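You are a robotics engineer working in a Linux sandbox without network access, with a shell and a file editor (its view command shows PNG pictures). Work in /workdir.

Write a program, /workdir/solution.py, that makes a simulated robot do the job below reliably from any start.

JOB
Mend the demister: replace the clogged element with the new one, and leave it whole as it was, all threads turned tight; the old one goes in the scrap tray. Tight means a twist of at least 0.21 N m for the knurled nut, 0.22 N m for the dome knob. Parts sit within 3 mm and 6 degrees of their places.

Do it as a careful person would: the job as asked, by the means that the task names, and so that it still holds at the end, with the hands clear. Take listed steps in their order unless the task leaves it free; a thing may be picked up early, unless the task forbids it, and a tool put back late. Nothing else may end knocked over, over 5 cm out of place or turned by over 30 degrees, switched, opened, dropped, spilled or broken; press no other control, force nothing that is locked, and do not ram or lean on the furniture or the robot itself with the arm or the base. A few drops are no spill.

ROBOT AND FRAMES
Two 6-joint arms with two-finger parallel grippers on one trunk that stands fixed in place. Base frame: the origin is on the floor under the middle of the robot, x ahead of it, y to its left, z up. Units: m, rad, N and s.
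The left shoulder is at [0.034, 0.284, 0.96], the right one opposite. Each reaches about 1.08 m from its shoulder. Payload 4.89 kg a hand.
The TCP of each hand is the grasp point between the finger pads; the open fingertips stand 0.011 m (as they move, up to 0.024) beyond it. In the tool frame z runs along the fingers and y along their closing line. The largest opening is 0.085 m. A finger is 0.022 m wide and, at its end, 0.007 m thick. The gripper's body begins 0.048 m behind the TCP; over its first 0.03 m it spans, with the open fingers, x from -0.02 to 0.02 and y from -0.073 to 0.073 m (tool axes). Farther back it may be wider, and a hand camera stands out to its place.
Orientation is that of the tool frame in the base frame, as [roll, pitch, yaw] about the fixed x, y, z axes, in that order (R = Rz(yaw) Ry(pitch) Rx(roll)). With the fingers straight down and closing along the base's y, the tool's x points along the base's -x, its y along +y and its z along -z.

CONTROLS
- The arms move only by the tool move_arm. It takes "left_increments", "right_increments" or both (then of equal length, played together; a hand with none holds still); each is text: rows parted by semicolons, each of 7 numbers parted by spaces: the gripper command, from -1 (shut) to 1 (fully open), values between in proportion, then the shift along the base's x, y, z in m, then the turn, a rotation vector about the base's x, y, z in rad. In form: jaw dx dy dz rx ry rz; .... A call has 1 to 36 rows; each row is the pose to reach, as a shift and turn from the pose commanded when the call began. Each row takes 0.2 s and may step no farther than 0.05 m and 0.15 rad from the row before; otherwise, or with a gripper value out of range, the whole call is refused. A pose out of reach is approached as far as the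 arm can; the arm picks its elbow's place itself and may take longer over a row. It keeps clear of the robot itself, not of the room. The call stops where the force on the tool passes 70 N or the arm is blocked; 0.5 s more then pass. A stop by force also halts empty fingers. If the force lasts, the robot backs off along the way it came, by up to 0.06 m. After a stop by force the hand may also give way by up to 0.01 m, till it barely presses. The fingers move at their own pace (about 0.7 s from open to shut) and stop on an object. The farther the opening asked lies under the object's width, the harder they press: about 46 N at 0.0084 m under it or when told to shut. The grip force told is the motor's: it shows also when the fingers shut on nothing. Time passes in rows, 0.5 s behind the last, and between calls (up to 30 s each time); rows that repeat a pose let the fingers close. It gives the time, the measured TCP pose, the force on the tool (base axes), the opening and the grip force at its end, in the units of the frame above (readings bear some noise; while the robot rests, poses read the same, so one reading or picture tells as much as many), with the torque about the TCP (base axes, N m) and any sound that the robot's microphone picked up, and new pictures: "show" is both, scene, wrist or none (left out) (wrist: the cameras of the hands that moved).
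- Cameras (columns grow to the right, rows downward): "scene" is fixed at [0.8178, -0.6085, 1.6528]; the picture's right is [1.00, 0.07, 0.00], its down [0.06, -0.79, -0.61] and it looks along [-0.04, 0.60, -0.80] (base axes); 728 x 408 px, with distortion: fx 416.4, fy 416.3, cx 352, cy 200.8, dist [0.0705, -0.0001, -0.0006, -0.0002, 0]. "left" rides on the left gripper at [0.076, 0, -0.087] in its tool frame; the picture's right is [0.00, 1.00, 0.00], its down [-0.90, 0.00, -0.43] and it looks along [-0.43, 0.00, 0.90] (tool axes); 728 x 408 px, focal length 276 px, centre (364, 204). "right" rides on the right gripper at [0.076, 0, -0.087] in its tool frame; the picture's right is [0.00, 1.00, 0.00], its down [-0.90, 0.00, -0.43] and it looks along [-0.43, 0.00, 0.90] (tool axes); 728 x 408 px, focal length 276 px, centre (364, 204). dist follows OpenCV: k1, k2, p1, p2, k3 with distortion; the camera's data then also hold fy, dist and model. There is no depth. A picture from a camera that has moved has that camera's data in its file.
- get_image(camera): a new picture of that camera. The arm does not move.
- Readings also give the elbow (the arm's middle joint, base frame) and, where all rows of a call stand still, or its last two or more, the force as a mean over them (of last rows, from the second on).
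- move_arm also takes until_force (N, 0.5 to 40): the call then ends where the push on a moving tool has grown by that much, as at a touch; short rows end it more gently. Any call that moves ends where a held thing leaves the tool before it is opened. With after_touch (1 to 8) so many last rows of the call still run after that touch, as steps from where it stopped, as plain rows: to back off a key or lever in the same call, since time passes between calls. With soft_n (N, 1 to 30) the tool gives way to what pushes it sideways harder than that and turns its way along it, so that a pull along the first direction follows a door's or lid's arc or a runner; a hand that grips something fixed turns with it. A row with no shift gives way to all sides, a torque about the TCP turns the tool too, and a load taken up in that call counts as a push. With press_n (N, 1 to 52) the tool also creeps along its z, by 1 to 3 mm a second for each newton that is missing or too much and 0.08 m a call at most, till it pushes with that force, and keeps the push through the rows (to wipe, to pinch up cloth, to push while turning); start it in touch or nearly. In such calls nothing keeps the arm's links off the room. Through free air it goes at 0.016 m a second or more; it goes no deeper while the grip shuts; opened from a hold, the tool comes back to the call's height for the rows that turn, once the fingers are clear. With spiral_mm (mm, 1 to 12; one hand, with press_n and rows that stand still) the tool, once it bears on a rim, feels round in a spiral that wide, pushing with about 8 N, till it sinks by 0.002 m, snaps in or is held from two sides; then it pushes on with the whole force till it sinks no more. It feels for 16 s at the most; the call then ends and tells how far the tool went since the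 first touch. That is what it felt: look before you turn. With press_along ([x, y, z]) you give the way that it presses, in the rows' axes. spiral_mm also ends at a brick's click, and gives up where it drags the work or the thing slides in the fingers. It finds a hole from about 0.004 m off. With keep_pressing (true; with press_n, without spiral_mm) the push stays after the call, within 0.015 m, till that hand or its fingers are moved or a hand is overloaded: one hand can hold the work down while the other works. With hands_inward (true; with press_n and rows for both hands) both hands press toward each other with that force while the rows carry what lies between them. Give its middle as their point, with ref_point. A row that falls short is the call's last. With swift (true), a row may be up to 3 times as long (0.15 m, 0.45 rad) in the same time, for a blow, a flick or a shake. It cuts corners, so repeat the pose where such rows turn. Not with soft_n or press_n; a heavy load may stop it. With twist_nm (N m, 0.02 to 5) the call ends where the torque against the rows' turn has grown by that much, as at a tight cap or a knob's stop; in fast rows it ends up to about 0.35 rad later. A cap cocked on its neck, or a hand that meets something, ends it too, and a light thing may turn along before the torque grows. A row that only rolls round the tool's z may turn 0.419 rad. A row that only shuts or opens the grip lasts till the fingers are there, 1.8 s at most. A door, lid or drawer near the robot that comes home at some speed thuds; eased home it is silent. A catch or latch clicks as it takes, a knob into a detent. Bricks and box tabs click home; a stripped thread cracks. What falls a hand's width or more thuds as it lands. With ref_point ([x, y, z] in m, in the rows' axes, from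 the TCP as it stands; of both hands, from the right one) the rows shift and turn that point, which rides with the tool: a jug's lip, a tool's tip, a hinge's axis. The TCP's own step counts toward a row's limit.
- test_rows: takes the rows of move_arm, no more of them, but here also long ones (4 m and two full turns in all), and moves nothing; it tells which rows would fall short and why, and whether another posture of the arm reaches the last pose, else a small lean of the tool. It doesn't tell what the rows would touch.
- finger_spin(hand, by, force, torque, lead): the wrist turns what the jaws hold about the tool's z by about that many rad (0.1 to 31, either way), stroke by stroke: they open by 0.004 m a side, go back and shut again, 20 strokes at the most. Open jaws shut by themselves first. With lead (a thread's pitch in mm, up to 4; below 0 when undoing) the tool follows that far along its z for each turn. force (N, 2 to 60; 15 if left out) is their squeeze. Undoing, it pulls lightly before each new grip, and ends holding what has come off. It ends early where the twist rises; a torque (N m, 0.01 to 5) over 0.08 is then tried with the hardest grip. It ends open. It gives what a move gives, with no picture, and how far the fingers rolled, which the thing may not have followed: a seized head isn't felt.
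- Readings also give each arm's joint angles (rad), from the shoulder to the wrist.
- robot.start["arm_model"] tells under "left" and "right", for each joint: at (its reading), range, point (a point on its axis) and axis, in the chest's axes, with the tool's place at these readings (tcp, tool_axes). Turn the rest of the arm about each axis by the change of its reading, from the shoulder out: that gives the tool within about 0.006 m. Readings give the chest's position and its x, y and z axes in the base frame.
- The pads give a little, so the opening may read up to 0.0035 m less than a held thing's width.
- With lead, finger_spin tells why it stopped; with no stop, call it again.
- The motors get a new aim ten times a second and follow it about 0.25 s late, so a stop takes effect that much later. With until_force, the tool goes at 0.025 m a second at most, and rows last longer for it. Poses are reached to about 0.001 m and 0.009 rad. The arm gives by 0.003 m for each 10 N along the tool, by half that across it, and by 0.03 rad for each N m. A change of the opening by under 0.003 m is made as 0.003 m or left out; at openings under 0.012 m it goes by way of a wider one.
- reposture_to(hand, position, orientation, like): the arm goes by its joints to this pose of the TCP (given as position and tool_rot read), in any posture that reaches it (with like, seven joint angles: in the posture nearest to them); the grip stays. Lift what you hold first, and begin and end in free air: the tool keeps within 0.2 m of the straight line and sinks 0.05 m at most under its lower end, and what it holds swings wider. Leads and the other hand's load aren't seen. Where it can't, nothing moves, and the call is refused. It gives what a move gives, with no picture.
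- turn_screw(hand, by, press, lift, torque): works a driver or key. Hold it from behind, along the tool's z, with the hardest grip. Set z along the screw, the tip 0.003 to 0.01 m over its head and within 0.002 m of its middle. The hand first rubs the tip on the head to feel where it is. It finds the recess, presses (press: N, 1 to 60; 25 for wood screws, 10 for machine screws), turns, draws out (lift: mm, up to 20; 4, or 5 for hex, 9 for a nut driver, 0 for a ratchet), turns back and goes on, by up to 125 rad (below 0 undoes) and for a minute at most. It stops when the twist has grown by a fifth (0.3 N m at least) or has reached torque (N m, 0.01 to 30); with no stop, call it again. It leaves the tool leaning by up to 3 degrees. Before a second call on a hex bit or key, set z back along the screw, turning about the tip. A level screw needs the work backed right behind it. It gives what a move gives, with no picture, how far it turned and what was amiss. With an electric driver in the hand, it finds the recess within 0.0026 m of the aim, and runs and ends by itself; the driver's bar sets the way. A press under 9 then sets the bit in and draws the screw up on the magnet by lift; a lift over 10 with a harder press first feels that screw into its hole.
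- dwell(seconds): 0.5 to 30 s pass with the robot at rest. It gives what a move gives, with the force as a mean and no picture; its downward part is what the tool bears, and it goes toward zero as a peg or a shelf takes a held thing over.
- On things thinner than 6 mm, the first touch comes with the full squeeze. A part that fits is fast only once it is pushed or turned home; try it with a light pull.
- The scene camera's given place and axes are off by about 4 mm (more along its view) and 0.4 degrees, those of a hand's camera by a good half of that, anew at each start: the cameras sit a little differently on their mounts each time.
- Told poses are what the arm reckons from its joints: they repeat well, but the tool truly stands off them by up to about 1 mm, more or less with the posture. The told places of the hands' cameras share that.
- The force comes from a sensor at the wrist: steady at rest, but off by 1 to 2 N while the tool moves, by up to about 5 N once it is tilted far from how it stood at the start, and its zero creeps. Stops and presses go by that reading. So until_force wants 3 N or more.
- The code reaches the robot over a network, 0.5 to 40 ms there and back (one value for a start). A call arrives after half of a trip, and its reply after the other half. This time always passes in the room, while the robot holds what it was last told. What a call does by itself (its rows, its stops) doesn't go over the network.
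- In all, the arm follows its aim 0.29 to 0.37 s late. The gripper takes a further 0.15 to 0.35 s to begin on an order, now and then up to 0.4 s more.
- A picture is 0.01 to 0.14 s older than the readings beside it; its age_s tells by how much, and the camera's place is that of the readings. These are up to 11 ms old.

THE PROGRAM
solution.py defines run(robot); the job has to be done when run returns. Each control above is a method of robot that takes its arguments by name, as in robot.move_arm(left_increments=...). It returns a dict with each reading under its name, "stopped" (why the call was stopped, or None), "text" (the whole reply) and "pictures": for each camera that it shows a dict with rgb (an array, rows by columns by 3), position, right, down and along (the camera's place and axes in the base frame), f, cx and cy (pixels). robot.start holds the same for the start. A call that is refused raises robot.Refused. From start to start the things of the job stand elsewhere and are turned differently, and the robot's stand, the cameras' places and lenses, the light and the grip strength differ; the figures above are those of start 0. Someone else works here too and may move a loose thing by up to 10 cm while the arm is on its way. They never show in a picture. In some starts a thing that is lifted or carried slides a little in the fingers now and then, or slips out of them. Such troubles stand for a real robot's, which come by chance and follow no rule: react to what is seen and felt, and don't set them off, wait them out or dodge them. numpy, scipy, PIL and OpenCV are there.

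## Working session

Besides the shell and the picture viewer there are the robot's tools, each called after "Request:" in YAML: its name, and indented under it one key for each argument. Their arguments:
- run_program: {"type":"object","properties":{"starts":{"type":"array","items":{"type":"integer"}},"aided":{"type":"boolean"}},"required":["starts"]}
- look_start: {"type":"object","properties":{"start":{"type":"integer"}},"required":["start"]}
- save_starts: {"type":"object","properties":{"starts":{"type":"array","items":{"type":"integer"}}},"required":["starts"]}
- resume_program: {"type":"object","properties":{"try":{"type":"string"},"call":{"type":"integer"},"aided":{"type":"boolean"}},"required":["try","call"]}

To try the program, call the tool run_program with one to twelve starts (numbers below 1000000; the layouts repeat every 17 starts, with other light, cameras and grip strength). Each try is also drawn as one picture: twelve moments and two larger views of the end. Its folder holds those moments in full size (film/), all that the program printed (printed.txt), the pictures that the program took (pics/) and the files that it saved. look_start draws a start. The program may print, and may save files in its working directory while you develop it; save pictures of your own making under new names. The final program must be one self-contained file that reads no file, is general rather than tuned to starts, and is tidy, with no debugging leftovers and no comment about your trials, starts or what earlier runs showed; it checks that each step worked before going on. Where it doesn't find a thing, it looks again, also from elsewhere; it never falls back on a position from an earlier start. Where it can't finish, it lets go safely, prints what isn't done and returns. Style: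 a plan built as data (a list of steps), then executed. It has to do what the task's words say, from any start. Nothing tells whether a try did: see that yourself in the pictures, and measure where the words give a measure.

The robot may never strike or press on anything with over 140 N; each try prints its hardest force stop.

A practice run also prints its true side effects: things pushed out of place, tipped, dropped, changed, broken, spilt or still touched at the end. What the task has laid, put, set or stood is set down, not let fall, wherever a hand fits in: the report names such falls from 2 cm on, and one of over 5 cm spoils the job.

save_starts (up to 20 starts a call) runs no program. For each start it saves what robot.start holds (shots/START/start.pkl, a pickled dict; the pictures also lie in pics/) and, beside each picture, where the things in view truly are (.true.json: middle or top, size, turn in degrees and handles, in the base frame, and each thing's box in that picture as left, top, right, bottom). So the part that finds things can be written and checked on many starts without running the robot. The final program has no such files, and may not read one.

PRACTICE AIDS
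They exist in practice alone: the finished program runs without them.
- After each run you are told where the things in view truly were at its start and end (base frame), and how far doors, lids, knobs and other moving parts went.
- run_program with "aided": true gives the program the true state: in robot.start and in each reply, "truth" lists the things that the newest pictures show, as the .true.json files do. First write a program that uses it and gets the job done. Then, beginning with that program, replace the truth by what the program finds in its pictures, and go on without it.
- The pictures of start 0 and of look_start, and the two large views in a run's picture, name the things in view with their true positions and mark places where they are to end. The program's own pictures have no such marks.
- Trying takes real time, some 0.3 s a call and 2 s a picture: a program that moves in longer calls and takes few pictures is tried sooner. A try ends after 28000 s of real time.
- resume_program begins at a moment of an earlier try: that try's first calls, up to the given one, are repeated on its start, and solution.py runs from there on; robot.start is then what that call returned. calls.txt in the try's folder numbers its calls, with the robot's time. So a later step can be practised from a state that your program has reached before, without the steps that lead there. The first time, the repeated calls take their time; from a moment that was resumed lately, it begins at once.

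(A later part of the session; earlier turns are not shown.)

```bash
cd /workdir; for s in 36 38 45; do grep "STEP" runs/012_start$s/log.txt | awk '{printf "%s:%s ", $3, $NF}'; tail -1 runs/012_start$s/log.txt | cut -c1-30; done; awk '/STEP 11/,/STEP 12/' runs/012_start45/log.txt | cut -c1-230 | head -120
```

```text
0:0 1:1 2:4 3:15 4:15 5:62 6:78 7:127 8:143 9:160 10:178 11:195 12:311 13:327 14:387 #388 t700 rt1399 move<travel<s
0:0 1:1 2:4 3:15 4:15 5:62 6:78 7:127 8:143 9:168 10:185 11:202 12:360 13:376 14:458 #459 t794 rt1573 move<travel<s
0:0 1:1 2:4 3:15 4:15 5:72 6:88 7:137 8:153 9:172 10:189 11:206 12:1110 13:1126 14:1207 #1208 t1748 rt3594 move<travel
==== STEP 11 screw the knurled nut tight call 206
#207 t421 rt800 move<travel<reach_for<take  p[0.7379, -0.3616, 0.817] q6 0.70 F[-0.4, 0.4, 0.3] Tz 0.01 w 0.0453 
#208 PIC right look<reach_for<take<transfer | 
       best_place [ 0.7368 -0.3602  0.7392] 0.86
       fit foot [ 0.7371 -0.36    0.7392] axis [0. 0. 1.] support 0.93
#209 t424 rt804 feel<reach_for<take<transfer {'until_force': 5.0} p[0.7374, -0.3599, 0.7662] q6 0.70 F[-0.3, 0.5, 0.0] Tz 0.00 w 0.0453 
#210 PIC right look<reach_for<take<transfer | 
       best_place [ 0.7371 -0.36    0.7392] 0.89
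       fit foot [ 0.7371 -0.3597  0.7392] axis [0. 0. 1.] support 0.95
#211 t426 rt809 open<shut<grasp<take  p[0.7374, -0.36, 0.7662] q6 0.70 F[0.2, 0.5, 0.1] Tz 0.01 w 0.0279 
#212 t428 rt814 move<take<transfer  p[0.7368, -0.3604, 0.9275] q6 0.70 F[-0.6, 0.3, -1.6] Tz -0.01 w 0.0279 
#213 PIC right look<check_hold<take<transfer | knurled nut [0.739, -0.361, 0.909] tilt 1 yaw 30.0
       fit foot [ 0.7378 -0.3604  0.8997] axis [ 0.0027 -0.0028  1.    ] support 0.94
#214 t434 rt826 move<travel<lower_on_stud<mount_part  p[0.7543, -0.268, 0.9276] q6 -1.74 F[-0.5, 0.0, -1.1] Tz 0.00 w 0.0279 
#215 t437 rt834 move<travel<lower_on_stud<mount_part  p[0.7629, -0.2246, 0.9269] q6 -2.88 F[0.2, -0.4, -1.0] Tz 0.01 w 0.0279 
#216 t438 rt836 move<lower_on_stud<mount_part<transfer  p[0.7631, -0.2244, 0.9167] q6 -2.88 F[-0.4, -0.3, -0.9] Tz 0.03 w 0.0279 
#217 PIC right look<check_hold<lower_on_stud<mount_part | knurled nut [0.761, -0.225, 0.898] tilt 2 yaw -113.0
       fit foot [ 0.7585 -0.2234  0.8878] axis [ 0.0777 -0.0164  0.9968] support 0.84
#218 t439 rt840 move<lower_on_stud<mount_part<transfer  p[0.7645, -0.2258, 0.9185] q6 -2.88 F[-0.2, -0.3, -1.3] Tz 0.00 w 0.0279 
#219 t442 rt846 feel<lower_on_stud<mount_part<transfer {'until_force': 4.0} p[0.7649, -0.2262, 0.8597] q6 -2.88 F[-1.1, 0.0, 0.6] Tz 0.01 w 0.0279 stopped in row 11 (right hand): the force on the tool changed by as much as was ask
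#220 t447 rt859 roll<start_thread<mount_part<transfer {'press_n': 5, 'twist_nm': 0.15} p[0.7644, -0.2256, 0.8585] q6 2.90 F[0.2, 1.5, 3.2] Tz 0.05 w 0.0279 
#221 t448 rt861 start_thread<mount_part<transfer  p[0.7645, -0.2256, 0.8585] q6 2.90 F[0.1, 0.4, -6.0] Tz -0.01 w 0.0279 
#222 t450 rt864 open<regrip<run_down<mount_part  p[0.7645, -0.2256, 0.8586] q6 2.90 F[-0.3, 0.4, -0.3] Tz 0.01 w 0.0393 
#223 t451 rt865 move<regrip<run_down<mount_part  p[0.7627, -0.2254, 0.8542] q6 2.93 F[-0.1, 0.2, 0.1] Tz 0.02 w 0.0393 
#224 t455 rt870 roll<regrip<run_down<mount_part  p[0.7625, -0.2251, 0.8538] q6 -2.90 F[0.0, 0.0, -0.6] Tz 0.01 w 0.0393 
#225 t457 rt872 open<shut<grasp<regrip  p[0.762, -0.2262, 0.8539] q6 -2.90 F[-0.6, -2.1, 0.2] Tz 0.00 w 0.0279 
#226 t460 rt881 roll<run_down<mount_part<transfer {'twist_nm': 0.1} p[0.7622, -0.2265, 0.8529] q6 2.90 F[-2.0, -6.0, 0.4] Tz 0.03 w 0.0279 
#227 t462 rt884 open<regrip<run_down<mount_part  p[0.7622, -0.2265, 0.8529] q6 2.91 F[-0.3, 0.3, -0.3] Tz 0.00 w 0.0387 
#228 t464 rt885 move<regrip<run_down<mount_part  p[0.762, -0.2247, 0.8559] q6 2.94 F[-0.2, 0.1, -0.1] Tz 0.00 w 0.0393 
#229 t467 rt889 roll<regrip<run_down<mount_part  p[0.762, -0.2249, 0.8557] q6 -2.90 F[-0.1, 0.0, -0.1] Tz 0.00 w 0.0393 
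#230 t469 rt892 open<shut<grasp<regrip  p[0.7621, -0.226, 0.8559] q6 -2.90 F[-0.7, -2.8, 0.6] Tz 0.01 w 0.0285 
#231 t473 rt901 roll<run_down<mount_part<transfer {'twist_nm': 0.1} p[0.7619, -0.2263, 0.8547] q6 2.91 F[-1.3, -5.8, 0.1] Tz 0.02 w 0.0285 
#232 t475 rt904 open<regrip<run_down<mount_part  p[0.7619, -0.2263, 0.8548] q6 2.91 F[0.0, 0.1, -0.2] Tz 0.01 w 0.0393 
#233 t476 rt905 move<regrip<run_down<mount_part  p[0.7623, -0.2247, 0.8548] q6 2.94 F[-0.6, -0.1, -0.2] Tz 0.00 w 0.0393 
#234 t480 rt909 roll<regrip<run_down<mount_part  p[0.7618, -0.2244, 0.8543] q6 -2.90 F[-0.2, -0.2, -0.2] Tz 0.02 w 0.0393 
#235 t481 rt912 open<shut<grasp<regrip  p[0.7618, -0.2256, 0.8547] q6 -2.90 F[-0.8, -2.4, 0.1] Tz 0.00 w 0.0285 
#236 t486 rt923 roll<run_down<mount_part<transfer {'twist_nm': 0.1} p[0.7614, -0.2265, 0.8533] q6 2.91 F[-1.9, -6.8, 0.8] Tz 0.03 w 0.0285 
#237 t488 rt926 open<regrip<run_down<mount_part  p[0.7614, -0.2265, 0.8533] q6 2.92 F[-0.2, 0.4, -0.2] Tz 0.00 w 0.0393 
#238 t489 rt928 move<regrip<run_down<mount_part  p[0.7616, -0.2247, 0.853] q6 2.95 F[-0.2, -0.3, -0.4] Tz 0.02 w 0.0393 
#239 t492 rt932 roll<regrip<run_down<mount_part  p[0.7616, -0.2249, 0.853] q6 -2.90 F[-0.1, -0.5, -0.6] Tz 0.02 w 0.0393 
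#240 t494 rt934 open<shut<grasp<regrip  p[0.7616, -0.2257, 0.8534] q6 -2.90 F[-0.9, -2.6, 0.2] Tz 0.00 w 0.0285 
#241 t498 rt944 roll<run_down<mount_part<transfer {'twist_nm': 0.1} p[0.7619, -0.2265, 0.8517] q6 2.91 F[-1.8, -5.5, -0.2] Tz 0.03 w 0.0285 
#242 t500 rt948 open<regrip<run_down<mount_part  p[0.7619, -0.2265, 0.8517] q6 2.91 F[0.0, 0.3, -0.7] Tz 0.01 w 0.0393 
#243 t501 rt949 move<regrip<run_down<mount_part  p[0.7618, -0.2248, 0.8519] q6 2.94 F[-0.6, 0.2, -0.2] Tz 0.01 w 0.0393 
#244 t505 rt954 roll<regrip<run_down<mount_part  p[0.762, -0.2249, 0.8518] q6 -2.90 F[-0.2, -0.1, -0.2] Tz 0.02 w 0.0393 
#245 t506 rt956 open<shut<grasp<regrip  p[0.7619, -0.2259, 0.8518] q6 -2.91 F[-1.0, -3.3, -0.1] Tz 0.00 w 0.0288 
#246 t510 rt967 roll<run_down<mount_part<transfer {'twist_nm': 0.1} p[0.762, -0.2266, 0.8505] q6 2.91 F[-2.0, -6.1, 0.2] Tz 0.02 w 0.0285 
#247 t512 rt972 open<regrip<run_down<mount_part  p[0.762, -0.2266, 0.8506] q6 2.91 F[0.3, 0.1, -0.4] Tz 0.01 w 0.0396 
#248 t513 rt973 move<regrip<run_down<mount_part  p[0.762, -0.2249, 0.85] q6 2.94 F[-0.1, -0.1, 0.0] Tz 0.00 w 0.0396 
#249 t516 rt978 roll<regrip<run_down<mount_part  p[0.762, -0.2247, 0.85] q6 -2.90 F[-0.3, -0.1, -0.7] Tz 0.00 w 0.0396 
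#250 t518 rt981 open<shut<grasp<regrip  p[0.7621, -0.2258, 0.8507] q6 -2.90 F[-0.8, -2.3, -0.3] Tz 0.00 w 0.0288 
#251 t523 rt994 roll<run_down<mount_part<transfer {'twist_nm': 0.1} p[0.764, -0.2267, 0.8499] q6 0.13 F[0.3, -1.5, -0.4] Tz -0.10 w 0.0288 stopped in row 20 (right hand): the torque grew by the amount asked; the commanded pose is 
#252 t524 rt997 roll<tighten<run_down<mount_part  p[0.764, -0.2267, 0.8499] q6 0.18 F[-0.7, -0.2, 0.0] Tz 0.10 w 0.0288 
#253 t525 rt1001 roll<tighten<run_down<mount_part  p[0.7638, -0.2268, 0.8498] q6 0.25 F[-0.3, -0.3, -0.5] Tz 0.14 w 0.0288 
#254 t526 rt1004 roll<tighten<run_down<mount_part  p[0.7638, -0.2269, 0.8496] q6 0.32 F[-1.0, 0.6, -0.1] Tz 0.09 w 0.0285 
#255 t528 rt1007 roll<tighten<run_down<mount_part  p[0.7636, -0.227, 0.8496] q6 0.39 F[-0.6, 0.8, 0.1] Tz 0.16 w 0.0279 
#256 t529 rt1010 roll<tighten<run_down<mount_part  p[0.7638, -0.2271, 0.8496] q6 0.46 F[-1.5, -1.5, 0.5] Tz 0.18 w 0.0279 
#257 t530 rt1014 roll<tighten<run_down<mount_part  p[0.7639, -0.2272, 0.8496] q6 0.53 F[-1.1, -4.2, 0.7] Tz 0.29 w 0.0279 
#258 t532 rt1017 twist<tighten<run_down<mount_part {'seconds': 0.5} p[0.7639, -0.2272, 0.8495] q6 0.53 F[-2.2, -4.7, 1.3] Tz 0.05 w 0.0279 
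#259 t533 rt1019 twist<tighten<run_down<mount_part {'seconds': 0.5} p[0.7639, -0.2272, 0.8495] q6 0.53 F[-2.1, -4.7, 1.4] Tz 0.02 w 0.0279 
#260 t534 rt1022 twist<tighten<run_down<mount_part {'seconds': 0.5} p[0.7639, -0.2272, 0.8495] q6 0.54 F[-1.1, -4.9, 0.6] Tz 0.02 w 0.0279 
#261 t535 rt1025 roll<tighten<run_down<mount_part  p[0.764, -0.2272, 0.8495] q6 0.59 F[-0.4, -3.6, -0.2] Tz 0.38 w 0.0279 
#262 t536 rt1028 twist<tighten<run_down<mount_part {'seconds': 0.5} p[0.764, -0.2272, 0.8495] q6 0.60 F[0.9, -3.4, -0.3] Tz 0.27 w 0.0279 
#263 t537 rt1030 twist<tighten<run_down<mount_part {'seconds': 0.5} p[0.764, -0.2272, 0.8494] q6 0.60 F[-2.3, -4.5, -0.4] Tz 0.08 w 0.0279 
#264 t538 rt1034 twist<tighten<run_down<mount_part {'seconds': 0.5} p[0.764, -0.2272, 0.8494] q6 0.60 F[-1.0, -3.1, -0.3] Tz 0.12 w 0.0279 
#265 t540 rt1037 roll<tighten<run_down<mount_part  p[0.7638, -0.2271, 0.8494] q6 0.67 F[0.3, -3.1, -0.6] Tz 0.42 w 0.0285 
#266 t540 rt1039 twist<tighten<run_down<mount_part {'seconds': 0.5} p[0.7638, -0.2271, 0.8494] q6 0.67 F[-0.4, -2.9, -0.4] Tz 0.25 w 0.0285 
#267 t542 rt1042 twist<tighten<run_down<mount_part {'seconds': 0.5} p[0.7638, -0.2271, 0.8494] q6 0.67 F[-2.3, -3.9, -0.2] Tz 0.10 w 0.0285 
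#268 t543 rt1045 twist<tighten<run_down<mount_part {'seconds': 0.5} p[0.7638, -0.2271, 0.8494] q6 0.67 F[0.1, -3.5, -0.4] Tz 0.11 w 0.0285 
#269 t544 rt1048 roll<tighten<run_down<mount_part  p[0.7633, -0.2271, 0.8492] q6 0.73 F[-3.4, -3.3, -0.4] Tz 0.33 w 0.0288 
#270 t545 rt1050 twist<tighten<run_down<mount_part {'seconds': 0.5} p[0.7633, -0.2271, 0.8492] q6 0.74 F[-4.6, -3.6, 0.0] Tz 0.12 w 0.0285 
#271 t546 rt1053 twist<tighten<run_down<mount_part {'seconds': 0.5} p[0.7633, -0.2271, 0.8492] q6 0.74 F[-1.4, -3.0, -0.4] Tz 0.21 w 0.0285 
#272 t547 rt1055 twist<tighten<run_down<mount_part {'seconds': 0.5} p[0.7633, -0.2271, 0.8492] q6 0.74 F[-1.7, -2.5, -0.1] Tz 0.22 w 0.0285 
#273 t548 rt1059 roll<tighten<run_down<mount_part  p[0.7636, -0.2275, 0.8492] q6 0.81 F[1.1, -3.7, -0.6] Tz 0.33 w 0.0288 
#274 t549 rt1061 twist<tighten<run_down<mount_part {'seconds': 0.5} p[0.7636, -0.2275, 0.8492] q6 0.81 F[-1.9, -4.6, -0.6] Tz 0.11 w 0.0288 
#275 t550 rt1064 twist<tighten<run_down<mount_part {'seconds': 0.5} p[0.7636, -0.2275, 0.8492] q6 0.81 F[1.0, -3.7, -0.6] Tz 0.17 w 0.0288 
#276 t552 rt1066 twist<tighten<run_down<mount_part {'seconds': 0.5} p[0.7636, -0.2275, 0.8492] q6 0.81 F[0.4, -3.6, -0.4] Tz 0.17 w 0.0288 
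#277 t553 rt1069 roll<tighten<run_down<mount_part  p[0.7631, -0.2271, 0.8492] q6 0.87 F[-1.3, -3.0, 0.1] Tz 0.27 w 0.0291 
#278 t554 rt1072 roll<tighten<run_down<mount_part  p[0.7633, -0.2274, 0.8492] q6 0.95 F[-2.4, -4.6, -0.1] Tz 0.17 w 0.0291 
#279 t556 rt1075 roll<tighten<run_down<mount_part  p[0.7633, -0.2275, 0.8492] q6 1.02 F[-3.4, -3.4, 0.4] Tz 0.18 w 0.0288 
#280 t557 rt1078 roll<tighten<run_down<mount_part  p[0.7632, -0.2275, 0.8492] q6 1.09 F[-1.5, -3.2, -0.6] Tz 0.08 w 0.0288 
#281 t558 rt1081 roll<tighten<run_down<mount_part  p[0.763, -0.2274, 0.8493] q6 1.16 F[-3.5, -3.4, 0.0] Tz 0.19 w 0.0285 
#282 t560 rt1084 roll<tighten<run_down<mount_part  p[0.7628, -0.2271, 0.8492] q6 1.22 F[-1.3, -2.2, -0.3] Tz 0.43 w 0.0285 
#283 t560 rt1086 twist<tighten<run_down<mount_part {'seconds': 0.5} p[0.7628, -0.2271, 0.8492] q6 1.23 F[-1.6, -2.1, -0.1] Tz 0.29 w 0.0285 
#284 t562 rt1089 twist<tighten<run_down<mount_part {'seconds': 0.5} p[0.7628, -0.2271, 0.8493] q6 1.23 F[-2.2, -2.1, -0.2] Tz 0.23 w 0.0285 
#285 t563 rt1092 twist<tighten<run_down<mount_part {'seconds': 0.5} p[0.7628, -0.2271, 0.8493] q6 1.23 F[-2.5, -3.0, -0.1] Tz 0.24 w 0.0285 
#286 t564 rt1094 roll<tighten<run_down<mount_part  p[0.7627, -0.2268, 0.8493] q6 1.29 F[-2.0, -3.3, -0.5] Tz 0.37 w 0.0288 
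#287 t565 rt1098 twist<tighten<run_down<mount_part {'seconds': 0.5} p[0.7627, -0.2268, 0.8493] q6 1.30 F[-3.9, -3.1, -0.5] Tz 0.22 w 0.0288 
#288 t566 rt1100 twist<tighten<run_down<mount_part {'seconds': 0.5} p[0.7628, -0.2268, 0.8493] q6 1.30 F[-5.0, -4.0, -0.1] Tz 0.29 w 0.0288 
#289 t567 rt1103 twist<tighten<run_down<mount_part {'seconds': 0.5} p[0.7628, -0.2268, 0.8493] q6 1.30 F[-3.4, -3.5, -0.3] Tz 0.17 w 0.0288 
#290 t568 rt1106 roll<tighten<run_down<mount_part  p[0.7626, -0.2264, 0.8492] q6 1.36 F[-5.0, -2.4, -0.4] Tz 0.30 w 0.0288 
#291 t569 rt1108 twist<tighten<run_down<mount_part {'seconds': 0.5} p[0.7626, -0.2264, 0.8492] q6 1.37 F[-2.9, -2.1, -0.5] Tz 0.18 w 0.0288 
#292 t570 rt1110 twist<tighten<run_down<mount_part {'seconds': 0.5} p[0.7626, -0.2264, 0.8492] q6 1.37 F[-2.2, -2.5, -0.6] Tz 0.15 w 0.0288 
#293 t572 rt1112 twist<tighten<run_down<mount_part {'seconds': 0.5} p[0.7626, -0.2264, 0.8492] q6 1.37 F[-5.1, -2.7, -0.5] Tz 0.15 w 0.0288 
#294 t573 rt1114 open<regrip<run_down<mount_part  p[0.7645, -0.2268, 0.8503] q6 1.38 F[-0.4, -0.1, -0.5] Tz -0.01 w 0.0387 
#295 t574 rt1116 move<regrip<run_down<mount_part  p[0.7622, -0.2252, 0.8493] q6 1.36 F[0.1, 0.3, -0.3] Tz 0.01 w 0.0387 
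#296 t577 rt1119 roll<regrip<run_down<mount_part  p[0.7621, -0.2249, 0.8492] q6 -2.90 F[-0.1, 0.2, -0.5] Tz 0.00 w 0.0387 
#297 t578 rt1121 open<shut<grasp<regrip  p[0.7619, -0.2258, 0.8495] q6 -2.90 F[-0.7, -2.9, 0.9] Tz 0.02 w 0.0285 
#298 t579 rt1123 roll<run_down<mount_part<transfer {'twist_nm': 0.1} p[0.7619, -0.2258, 0.8495] q6 -2.89 F[-0.5, -0.5, -0.2] Tz -0.09 w 0.0285 stopped in row 2 (right hand): the torque grew by the amount asked; the commanded pose 
#299 t580 rt1126 roll<tighten<run_down<mount_part  p[0.7619, -0.2257, 0.8495] q6 -2.85 F[0.2, 0.3, 0.0] Tz 0.39 w 0.0288 
#300 t582 rt1128 twist<tighten<run_down<mount_part {'seconds': 0.5} p[0.7619, -0.2257, 0.8495] q6 -2.84 F[-0.5, 0.9, -0.1] Tz 0.23 w 0.0288 
#301 t583 rt1131 twist<tighten<run_down<mount_part {'seconds': 0.5} p[0.7619, -0.2257, 0.8494] q6 -2.84 F[-0.3, 1.3, -0.3] Tz 0.19 w 0.0288 
#302 t584 rt1133 twist<tighten<run_down<mount_part {'seconds': 0.5} p[0.7619, -0.2257, 0.8494] q6 -2.84 F[-0.2, 1.0, -0.1] Tz 0.15 w 0.0288 
#303 t585 rt1136 roll<tighten<run_down<mount_part  p[0.7619, -0.2256, 0.8494] q6 -2.77 F[0.2, 0.1, -0.2] Tz 0.32 w 0.0288 
#304 t586 rt1138 twist<tighten<run_down<mount_part {'seconds': 0.5} p[0.7619, -0.2256, 0.8494] q6 -2.77 F[-0.4, 0.4, -0.1] Tz 0.14 w 0.0288 
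#305 t587 rt1141 twist<tighten<run_down<mount_part {'seconds': 0.5} p[0.7618, -0.2256, 0.8494] q6 -2.77 F[0.0, 0.4, -0.4] Tz 0.14 w 0.0288 
#306 t588 rt1143 twist<tighten<run_down<mount_part {'seconds': 0.5} p[0.7618, -0.2256, 0.8493] q6 -2.77 F[0.7, 0.8, -0.6] Tz 0.08 w 0.0288 
#307 t589 rt1146 roll<tighten<run_down<mount_part  p[0.7618, -0.2255, 0.8493] q6 -2.70 F[-1.1, 0.0, 0.5] Tz 0.21 w 0.0288 
#308 t591 rt1149 roll<tighten<run_down<mount_part  p[0.7618, -0.2254, 0.8493] q6 -2.63 F[-0.6, 0.2, 0.4] Tz 0.17 w 0.0288 
#309 t592 rt1152 roll<tighten<run_down<mount_part  p[0.7617, -0.2255, 0.8492] q6 -2.55 F[-0.7, 0.8, -0.4] Tz 0.16 w 0.0285 
#310 t593 rt1155 roll<tighten<run_down<mount_part  p[0.7618, -0.2255, 0.8492] q6 -2.49 F[0.0, 0.2, -0.3] Tz 0.18 w 0.0279 
#311 t595 rt1158 roll<tighten<run_down<mount_part  p[0.7618, -0.2254, 0.8491] q6 -2.42 F[1.1, 2.6, -0.1] Tz 0.37 w 0.0279 
#312 t596 rt1160 twist<tighten<run_down<mount_part {'seconds': 0.5} p[0.7618, -0.2254, 0.8491] q6 -2.42 F[-0.4, 2.7, 0.8] Tz 0.21 w 0.0279 
#313 t597 rt1163 twist<tighten<run_down<mount_part {'seconds': 0.5} p[0.7618, -0.2254, 0.8491] q6 -2.42 F[1.8, 3.3, -0.3] Tz 0.23 w 0.0279 
#314 t598 rt1166 twist<tighten<run_down<mount_part {'seconds': 0.5} p[0.7618, -0.2254, 0.8491] q6 -2.42 F[-0.9, 2.6, 1.0] Tz 0.11 w 0.0279 
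#315 t599 rt1170 roll<tighten<run_down<mount_part  p[0.7619, -0.2254, 0.8491] q6 -2.36 F[0.0, 3.2, 0.1] Tz 0.43 w 0.0285 
#316 t600 rt1172 twist<tighten<run_down<mount_part {'seconds': 0.5} p[0.7619, -0.2253, 0.8491] q6 -2.35 F[0.6, 3.6, 0.3] Tz 0.25 w 0.0285 
#317 t602 rt1174 twist<tighten<run_down<mount_part {'seconds': 0.5} p[0.762, -0.2253, 0.8491] q6 -2.35 F[-1.0, 3.6, 1.0] Tz 0.22 w 0.0285 
#318 t602 rt1177 twist<tighten<run_down<mount_part {'seconds': 0.5} p[0.762, -0.2253, 0.8491] q6 -2.35 F[-0.6, 3.1, 0.3] Tz 0.22 w 0.0285 
#319 t604 rt1180 roll<tighten<run_down<mount_part  p[0.7626, -0.2256, 0.8491] q6 -2.28 F[2.1, 2.9, -0.2] Tz 0.39 w 0.0288 
```

```bash
cd /workdir && ls && wc -l src/*.py dev/*.py && cat dev/mk.sh && cat src/a_head.py src/b_parts.py
```

```text
__pycache__
dev
pics
runs
shots
solution.py
src
start0
   64 src/a_head.py
   50 src/b_parts.py
  219 src/c_vision.py
  101 src/d_find.py
  173 src/e_arm.py
  510 src/f_job.py
   69 dev/base.py
   12 dev/e1.py
   72 dev/e2.py
   16 dev/e3.py
   37 dev/e4.py
    9 dev/e5.py
   25 dev/e6.py
   40 dev/e7.py
   65 dev/hook.py
    9 dev/mont.py
   12 dev/t1.py
   40 dev/t2.py
   37 dev/t3.py
   19 dev/t4.py
   12 dev/t5.py
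   23 dev/t6.py
   15 dev/t7.py
   27 dev/t8.py
   20 dev/view.py
   21 dev/vt.py
 1697 total
#!/bin/bash
# mk.sh [hook]: build solution.py
cd /workdir; cat src/*.py > solution.py; [ "$1" = hook ] && cat dev/hook.py >> solution.py; python -m py_compile solution.py && wc -l solution.py
"""Mend the demister: strip it, swap its element, and build it up again.

The right hand does the work; the left one is drawn back out of its way.
All lengths are in m, angles in rad, forces in N, in the robot's base frame.
"""
from dataclasses import dataclass, replace
from functools import cached_property
from itertools import chain

import cv2
import numpy as np
from scipy import ndimage
from scipy.spatial.transform import Rotation

UP = np.array([0.0, 0.0, 1.0])


class Trouble(Exception):
    """A step could not be done."""


class Dropped(Trouble):
    """The part has left the fingers."""


def unit(v):
    return v / np.linalg.norm(v, axis=-1, keepdims=True)


def turn(rotvec):
    return Rotation.from_rotvec(rotvec).as_matrix()


def rotvec_of(matrix):
    return Rotation.from_matrix(matrix).as_rotvec()


def heading(angle):
    return np.array([np.cos(angle), np.sin(angle), 0.0])


def wrapped(angle):
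    return (angle + np.pi) % (2 * np.pi) - np.pi


def flat(v):
    return np.asarray(v, float) * [1.0, 1.0, 0.0]


def apart(a, b):
    """The level distance between points."""
    return np.linalg.norm(flat(a - b), axis=-1)


def at_height(point, z):
    return np.array([point[0], point[1], z])


def across(axis):
    """Two unit vectors at right angles to an axis and to each other."""
    first = unit(np.cross(axis, [0.0, 1.0, 0.0] if abs(axis[1]) < 0.9 else [1.0, 0.0, 0.0]))
    return first, np.cross(axis, first)




# ---------------------------------------------------------------- the parts

@dataclass(frozen=True)
class Shape:
    """A turned part. Pairs are (radius, height over its foot)."""
    paint: str
    profile: tuple      # the outer line, from the foot up
    rings: tuple        # circles that show as edges

    @property
    def height(self):
        return self.profile[-1][1]

    @property
    def radius(self):
        return max(r for r, _ in self.profile)

    def radius_at(self, z):
        r, h = np.array(self.profile).T
        return np.interp(z, h + 1e-9 * np.arange(len(h)), r, left=-1.0, right=-1.0)

    def under(self, other):
        """This shape with another one standing on it."""
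        def lifted(pairs):
            return tuple((r, h + self.height) for r, h in pairs)
        return Shape(self.paint, self.profile + lifted(other.profile), self.rings + lifted(other.rings))


DOME = Shape("red",
             ((0.042, 0.0), (0.042, 0.069), (0.039, 0.0768), (0.020, 0.0823), (0.020, 0.098), (0.019, 0.100)),
             ((0.0421, 0.039), (0.0421, 0.0528), (0.039, 0.0768), (0.021, 0.082), (0.0193, 0.0995), (0.004, 0.100)))
KNOB = Shape("dark",
             ((0.010, 0.0), (0.010, 0.005), (0.0178, 0.005), (0.0178, 0.016), (0.015, 0.0203)),
             ((0.0178, 0.005), (0.0178, 0.016), (0.0151, 0.0203)))
NUT = Shape("yellow",
            ((0.0085, 0.0), (0.0085, 0.004), (0.0142, 0.004), (0.0142, 0.015)),
            ((0.0142, 0.004), (0.0142, 0.015), (0.0046, 0.015)))
PLATE = Shape("pale",
              ((0.025, 0.0), (0.025, 0.003), (0.012, 0.003), (0.012, 0.014)),
              ((0.0248, 0.003), (0.012, 0.003), (0.0118, 0.014), (0.0046, 0.014)))
ELEMENT = Shape("dark",
                ((0.026, 0.0), (0.026, 0.044)),
                ((0.026, 0.0), (0.026, 0.044), (0.0142, 0.044)))
CLOSED = DOME.under(KNOB)

TRAY_HALF, TRAY_RIM, TRAY_FLOOR = 0.065, 0.030, 0.004
CUP_FLOOR = 0.028       # over the bench
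STUD_TOP = 0.112        # over the cup's floor
```

```bash
cd /workdir && cat src/c_vision.py src/d_find.py
```

```text
# ---------------------------------------------------------------- pictures

def tip_reach(width):
    """How far the fingertips stand beyond the TCP at this opening."""
    return np.sqrt(0.0571 ** 2 - (0.0376 - (0.085 - width) / 2) ** 2) - 0.032


class View:
    """A picture with its camera. The mount is the camera's true shift and turn off its told place."""

    def __init__(self, picture, mount=None, hand=None):
        self.picture = picture
        self.rgb = cv2.GaussianBlur(picture["rgb"].astype(np.float32), (0, 0), 0.6)
        self.size = self.rgb.shape[:2]
        self.hand = hand
        u, _, vt = np.linalg.svd(np.column_stack([picture[k] for k in ("right", "down", "along")]))
        self.told = np.array(picture["position"], float), u @ vt
        self.set_mount(np.zeros(6) if mount is None else mount)

    def set_mount(self, mount):
        self.mount = mount
        self.position, self.axes = self.placed(mount)
        self.blocked = self.gripper_mask()

    def placed(self, mount):
        position, axes = self.told
        return position + axes @ mount[:3], axes @ turn(mount[3:])

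    def project(self, points, mount=None):
        position, axes = (self.position, self.axes) if mount is None else self.placed(mount)
        p, lens = (points - position) @ axes, self.picture
        depth = np.maximum(p[..., 2], 1e-3)
        x, y = np.clip(p[..., 0] / depth, -9, 9), np.clip(p[..., 1] / depth, -9, 9)
        if lens.get("dist") is not None:
            k1, k2, p1, p2, k3 = lens["dist"]
            r2 = x * x + y * y
            gain = 1 + r2 * (k1 + r2 * (k2 + r2 * k3))
            x, y = (x * gain + 2 * p1 * x * y + p2 * (r2 + 2 * x * x),
                    y * gain + 2 * p2 * x * y + p1 * (r2 + 2 * y * y))
        return np.stack([lens["cx"] - 0.5 + lens["f"] * x,
                         lens["cy"] - 0.5 + lens.get("fy", lens["f"]) * y], -1)

    def gripper_mask(self):
        """The pixels that the camera's own gripper covers."""
        mask = np.zeros(self.size, np.uint8)
        if self.hand is not None:
            tcp, axes, width = self.hand
            half, tip = width / 2, tip_reach(width)
            # Each solid is a list of slices: half its depth in x, then y and z, in tool axes.
            finger = [[(0.012, half - 0.0003, tip + 0.001), (0.012, half + 0.009, tip + 0.001),
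                       (0.012, half - 0.0003, tip - 0.039), (0.012, half + 0.009, tip - 0.039)],
                      [(0.008, half + 0.004, tip - 0.012), (0.008, half + 0.017, tip - 0.015),
                       (0.015, half + 0.004, tip - 0.04), (0.015, half + 0.03, tip - 0.036)],
                      [(0.02, half - 0.001, tip - 0.04), (0.02, half + 0.032, tip - 0.038),
                       (0.02, 0.006, -0.075), (0.02, half + 0.048, -0.08)]]
            palm = [(0.022, -0.02, -0.046), (0.022, 0.02, -0.046), (0.04, -0.035, -0.08), (0.04, 0.035, -0.08)]
            for solid in [palm] + finger + [[(x, -y, z) for x, y, z in part] for part in finger]:
                corners = np.array([(s * x, y, z) for x, y, z in solid for s in (-1, 1)])
                pixels = np.round(self.project(tcp + corners @ axes.T)).astype(np.int32)
                cv2.fillConvexPoly(mask, cv2.convexHull(pixels), 1)
        return mask > 0

    def shows(self, pixels, margin=2):
        """Which of these pixels lie in the picture and clear of the gripper."""
        u, v = np.round(pixels[..., 0]).astype(int), np.round(pixels[..., 1]).astype(int)
        rows, columns = self.size
        inside = (u >= margin) & (u < columns - margin) & (v >= margin) & (v < rows - margin)
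        return inside & ~self.blocked[np.clip(v, 0, rows - 1), np.clip(u, 0, columns - 1)]

    def read(self, pixels, image=None):
        """The values of the picture, or of an image made from it, at these pixels."""
        image = self.rgb if image is None else image
        where = pixels.reshape(-1, 2).astype(np.float32)
        padded = np.resize(where, (-(-len(where) // 1000), 1000, 2))
        values = cv2.remap(image, padded, None, cv2.INTER_LINEAR, borderMode=cv2.BORDER_REPLICATE)
        return values.reshape((-1,) + image.shape[2:])[:len(where)].reshape(pixels.shape[:-1] + image.shape[2:])

    def cover(self, points):
        """Leave out the pixels that a solid with these corners covers."""
        mask = np.zeros(self.size, np.uint8)
        cv2.fillConvexPoly(mask, cv2.convexHull(np.round(self.project(points)).astype(np.int32)), 1)
        self.blocked = self.blocked | (mask > 0)

    def painted(self, paint):
        """An image that is 1 where the picture has this kind of colour."""
        r, g, b = np.moveaxis(self.rgb + 4.0, -1, 0)
        light = (r + g + b) / np.median((r + g + b)[~self.blocked])
        red = (r > 1.45 * g) & (r > 1.45 * b)
        yellow = (g > 1.4 * b) & (r > 0.9 * g) & (r < 1.6 * g)
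        return {"red": red, "yellow": yellow, "dark": (light < 0.8) & ~red,
                "pale": (light > 0.6) & ~red & ~yellow}[paint].astype(np.float32)

    def share(self, points, image):
        """The mean of an image over each set of points; what doesn't show counts little."""
        pixels = self.project(points)
        seen = self.shows(pixels)
        return (self.read(pixels, image) * seen).sum(-1) / np.maximum(seen.sum(-1), 0.6 * seen.shape[-1])

    @cached_property
    def grain(self):
        """The structure tensor (xx, xy, yy), scaled so that a clear edge has a trace near 1."""
        dx, dy = (cv2.Sobel(self.rgb, -1, *order) / 8 for order in ((1, 0), (0, 1)))
        tensor = cv2.GaussianBlur(np.stack([(dx * dx).sum(-1), (dx * dy).sum(-1), (dy * dy).sum(-1)], -1), (0, 0), 0.8)
        return tensor / (tensor[..., :1] + tensor[..., 2:] + 4.0 ** 2)


def circles(pairs, foot, axis, count):
    """Points on circles about an axis, given as (radius, height) pairs."""
    e1, e2 = across(axis)
    a = np.linspace(0, 2 * np.pi, count, endpoint=False)[:, None]
    return np.vstack([foot + z * axis + r * (np.cos(a) * e1 + np.sin(a) * e2) for r, z in pairs])


def hidden(shape, foot, axis, points, eye):
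    """Which points a part hides from the eye."""
    steps = np.geomspace(0.001, 0.15, 36)[:, None, None]
    along = points + steps * unit(eye - points) - foot
    z = along @ axis
    off = np.linalg.norm(along - z[..., None] * axis, axis=-1)
    return (off < shape.radius_at(z) - 1e-4).any(0)


def outline(shape, foot, axis, view):
    """Points on the edges that a part turns to a camera, their pixels, and the edges' normals there."""
    pixel = np.linalg.norm(foot + axis * shape.height - view.position) / view.picture["f"]
    points = [circles([(r, z)], foot, axis, int(np.clip(2.5 * r / pixel, 24, 120))) for r, z in shape.rings]
    tangents = [unit(np.cross(axis, ring - foot)) for ring in points]
    eye = view.position - foot
    eye = eye - (eye @ axis) * axis
    for (r, low), (r_top, high) in zip(shape.profile, shape.profile[1:]):
        if r == r_top and high - low > 0.008 and np.linalg.norm(eye) > 1.3 * r:
            a = np.arccos(r / np.linalg.norm(eye))
            z = np.linspace(low + 0.002, high - 0.002, int((high - low) / 0.003))[:, None]
            for side in (-a, a):
                points.append(foot + z * axis + r * turn(side * axis) @ unit(eye))
                tangents.append(np.tile(axis, (len(z), 1)))
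    points, tangents = np.vstack(points), np.vstack(tangents)
    pixels = view.project(points)
    run = unit(view.project(points + 1e-4 * tangents) - pixels + 1e-12)
    seen = ~hidden(shape, foot, axis, points, view.position)
    return points[seen], pixels[seen], run[seen] @ [[0.0, 1.0], [-1.0, 0.0]]


def nearest_edges(view, pixels, normals, reach):
    """For each pixel: how far along its normal the best edge lies, and that edge's contrast."""
    offsets = np.arange(-reach - 1.0, reach + 1.01, 0.5)
    line = pixels[:, None] + offsets[:, None] * normals[:, None]
    run = (normals @ [[0.0, -1.0], [1.0, 0.0]])[:, None]
    colour = sum(view.read(line + k * run) for k in (-1.2, 0.0, 1.2)) / 3
    slope = np.linalg.norm(colour[:, 2:] - colour[:, :-2], axis=-1)
    left, middle, right = slope[:, :-2], slope[:, 1:-1], slope[:, 2:]
    offsets = offsets[2:-2]
    merit = np.sqrt(middle) * np.exp(-0.5 * (offsets / (0.8 * reach)) ** 2)
    merit *= (middle >= left) & (middle >= right) & view.shows(line[:, 2:-2])
    best = np.arange(len(pixels)), merit.argmax(1)
    bend = np.minimum(left[best] - 2 * middle[best] + right[best], -1e-6)
    return offsets[best[1]] + 0.25 * (left[best] - right[best]) / bend, middle[best] * (merit[best] > 0)


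@dataclass
class Fit:
    foot: np.ndarray
    axis: np.ndarray
    mount: np.ndarray
    support: float      # the share of the outline that lies on an edge of the picture


def fit(shape, views, foot, axis=UP, shifts=(), turns=(), mount_spread=None, reaches=(4, 3, 2, 1.5, 1.5)):
    """Lay a part's outline on the edges of some views.

    The part may move along `shifts` and turn about its middle by `turns`; their lengths tell how
    much is to be expected. With `mount_spread` the camera's mount is fitted too.
    """
    rows = [np.r_[s, np.zeros(9)] for s in shifts] + [np.r_[np.zeros(3), t, np.zeros(6)] for t in turns]
    if mount_spread is not None:
        rows += [np.r_[np.zeros(6), m] for m in np.diag(mount_spread)]
    freedom, amount = np.array(rows), np.zeros(len(rows))
    foot0, axis0, mount0 = np.array(foot, float), np.array(axis, float), views[0].mount
    middle = foot0 + axis0 * shape.height * 0.8

    def moved(points, amount):
        x = amount @ freedom
        return middle + x[:3] + (points - middle) @ turn(x[3:6]).T

    def misses(found, amount):
        mount = None if mount_spread is None else mount0 + (amount @ freedom)[6:]
        return np.concatenate([((view.project(moved(points, amount), mount) - edge) * normals).sum(1)
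                               for view, points, edge, normals in found])

    support = 0.0
    for reach in reaches:
        found, contrasts = [], []
        for view in views:
            edges = outline(shape, foot, axis, view)
            points, pixels, normals = (values[view.shows(edges[1], 6)] for values in edges)
            if len(points) >= 20:
                offset, contrast = nearest_edges(view, pixels, normals, reach)
                x = amount @ freedom
                at_rest = middle + (points - middle - x[:3]) @ turn(x[3:6])
                found.append((view, at_rest, pixels + offset[:, None] * normals, normals))
                contrasts.append(contrast)
        if not found:
            return Fit(np.array(foot, float), axis, mount0, 0.0)
        contrast = np.concatenate(contrasts)
        for _ in range(3):
            miss = misses(found, amount)
            slope = np.column_stack([(misses(found, amount + 1e-3 * e) - miss) / 1e-3 for e in np.eye(len(amount))])
            weight = contrast ** 2 / (contrast ** 2 + 8.0 ** 2) / (1 + (miss / (0.3 * reach)) ** 2)
            amount = amount - np.linalg.solve(slope.T @ (slope * weight[:, None]) + np.eye(len(amount)),
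                                              slope.T @ (weight * miss) + amount)
        x = amount @ freedom
        foot, axis = moved(foot0, amount), turn(x[3:6]) @ axis0
        support = float(np.mean((np.abs(misses(found, amount)) < 0.9) & (contrast > 4.0)))
        if mount_spread is not None:
            for view in views:
                view.set_mount(mount0 + x[6:])
    return Fit(foot, axis, views[0].mount, support)




def grid_about(point, span, step):
    """Places on a level square about a point."""
    ticks = np.arange(-span, span + step / 2, step)
    return point + np.stack(np.meshgrid(ticks, ticks, [0.0], indexing="ij"), -1).reshape(-1, 3)


def best_place(shape, view, feet, axis=UP):
    """Of many places, the one where a part's colour and outline suit a view best, and how well (0 to 1)."""
    inside = [(0.75 * shape.radius_at(z), z) for z in shape.height * np.array([0.15, 0.45, 0.7, 0.97])]
    colour = view.share(feet[:, None] + circles(inside, np.zeros(3), axis, 8), view.painted(shape.paint))
    feet = feet[colour > 0.45]
    if not len(feet):
        return None, 0.0
    merit = np.zeros(len(feet))
    tiles = np.unique(np.round(feet[:, :2] / 0.05), axis=0, return_inverse=True)[1].ravel()
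    for tile in range(tiles.max() + 1):
        mine = tiles == tile
        middle = feet[mine].mean(0)
        points, _, normals = outline(shape, middle, axis, view)
        pixels = view.project(feet[mine, None] + points - middle)
        seen = view.shows(pixels)
        xx, xy, yy = np.moveaxis(view.read(pixels, view.grain), -1, 0)
        nx, ny = normals.T
        along = np.maximum((xx - yy) * (nx * nx - ny * ny) + 4 * xy * nx * ny, 0.0)
        merit[mine] = (along * seen).sum(1) / np.maximum(seen.sum(1), 0.7 * len(points))
    return feet[merit.argmax()], float(merit.max())


def find_tray(views, near, span):
    """The middle of the yellow tray on the bench, its turn, and how well that suits the views (0 to 1)."""
    ticks = np.linspace(-1, 1, 7)
    border = np.array([p for t in ticks[1:-1] for p in ((t, -1, 0), (t, 1, 0), (-1, t, 0), (1, t, 0))])
    inner = np.vstack([border * (TRAY_HALF - 0.004), border[::3] * 0.03]) + TRAY_RIM * UP
    outer = border * (TRAY_HALF + 0.006)
    yellow = [cv2.GaussianBlur(view.painted("yellow"), (0, 0), 1.5) for view in views]

    def colour(points):
        """Whether any view shows yellow at these points, and whether any shows them at all."""
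        pixels = [view.project(points) for view in views]
        seen = [view.shows(p) for view, p in zip(views, pixels)]
        return np.max([v.read(p, y) * s for v, p, y, s in zip(views, pixels, yellow, seen)], 0), np.any(seen, 0)

    places = grid_about(near, span, 0.004)
    places = places[colour(places[:, None] + inner)[0].mean(1) > 0.25]
    best = near, 0.0, 0.0
    for yaw in np.arange(0, np.pi / 2, np.pi / 24) if len(places) else ():
        value, seen = colour(places[:, None] + inner @ turn(yaw * UP).T)
        merit = value.sum(1) / np.maximum(seen.sum(1), 0.5 * len(inner))
        around = places[:, None] + outer @ turn(yaw * UP).T
        spill = [np.minimum(*(v.read(p, y) * v.shows(p) for p in (v.project(around), v.project(around + TRAY_RIM * UP))))
                 for v, y in zip(views, yellow)]
        merit -= np.max(spill, 0).mean(1)
        if merit.max() > best[2]:
            best = places[merit > merit.max() - 0.01].mean(0), yaw, float(merit.max())
    return best


class Bench:
    """A map of the bench's top about the demister: where it is bare, and where tall things stand."""
    SPAN, STEP = 0.40, 0.005

    def __init__(self, middle):
        self.middle = middle
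        count = int(round(2 * self.SPAN / self.STEP)) + 1
        self.cells = grid_about(middle, self.SPAN, self.STEP).reshape(count, count, 3)
        self.bare = np.zeros((count, count), bool)
        self.tall_gap = np.ones((count, count))
        self.tone = None

    def lookup(self, image, points):
        index = np.round((points[..., :2] - self.middle[:2] + self.SPAN) / self.STEP).astype(int)
        index = np.clip(index, 0, len(image) - 1)
        return image[index[..., 0], index[..., 1]]

    def distance_to(self, mask):
        return ndimage.distance_transform_edt(~mask) * self.STEP if mask.any() else np.ones(mask.shape)

    def tones(self, view):
        """Which cells show in a view, and their blueness, greenness and light, in units of the bench's spread."""
        pixels = view.project(self.cells)
        r, g, b = np.moveaxis(np.log(view.read(pixels, cv2.GaussianBlur(view.rgb, (0, 0), 1.5)) + 4.0), -1, 0)
        return view.shows(pixels, 4), np.stack([(b - r) / 0.06, (2 * g - r - b) / 0.09, (r + g + b) / 1.5], -1)

    def bare_in(self, view):
        """Which cells show in a view, and which of them have the bench's colour."""
        seen, tones = self.tones(view)
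        return seen, seen & (np.abs(tones - self.tone).max(-1) < 1.0)

    def chart(self, views, known):
        """Draw the map; the first view is from high up. `known` marks the cells under things kept track of."""
        seen, tones = self.tones(views[0])
        self.tone = np.median(tones[seen & ~known & (apart(self.cells, self.middle) < 0.15)], 0)
        self.tone = np.median(tones[self.bare_in(views[0])[1]], 0)
        bare = np.any([self.bare_in(view)[1] for view in views], 0)
        labels, _ = ndimage.label(ndimage.binary_opening(bare | known, iterations=2))
        self.bare = labels == self.lookup(labels, self.middle)
        hull = cv2.convexHull(np.argwhere(self.bare)[:, ::-1].astype(np.int32))
        top = cv2.fillConvexPoly(np.zeros(bare.shape, np.uint8), hull, 1) > 0
        self.tall_gap = self.distance_to(ndimage.binary_opening(top & ~self.bare, iterations=4))
```

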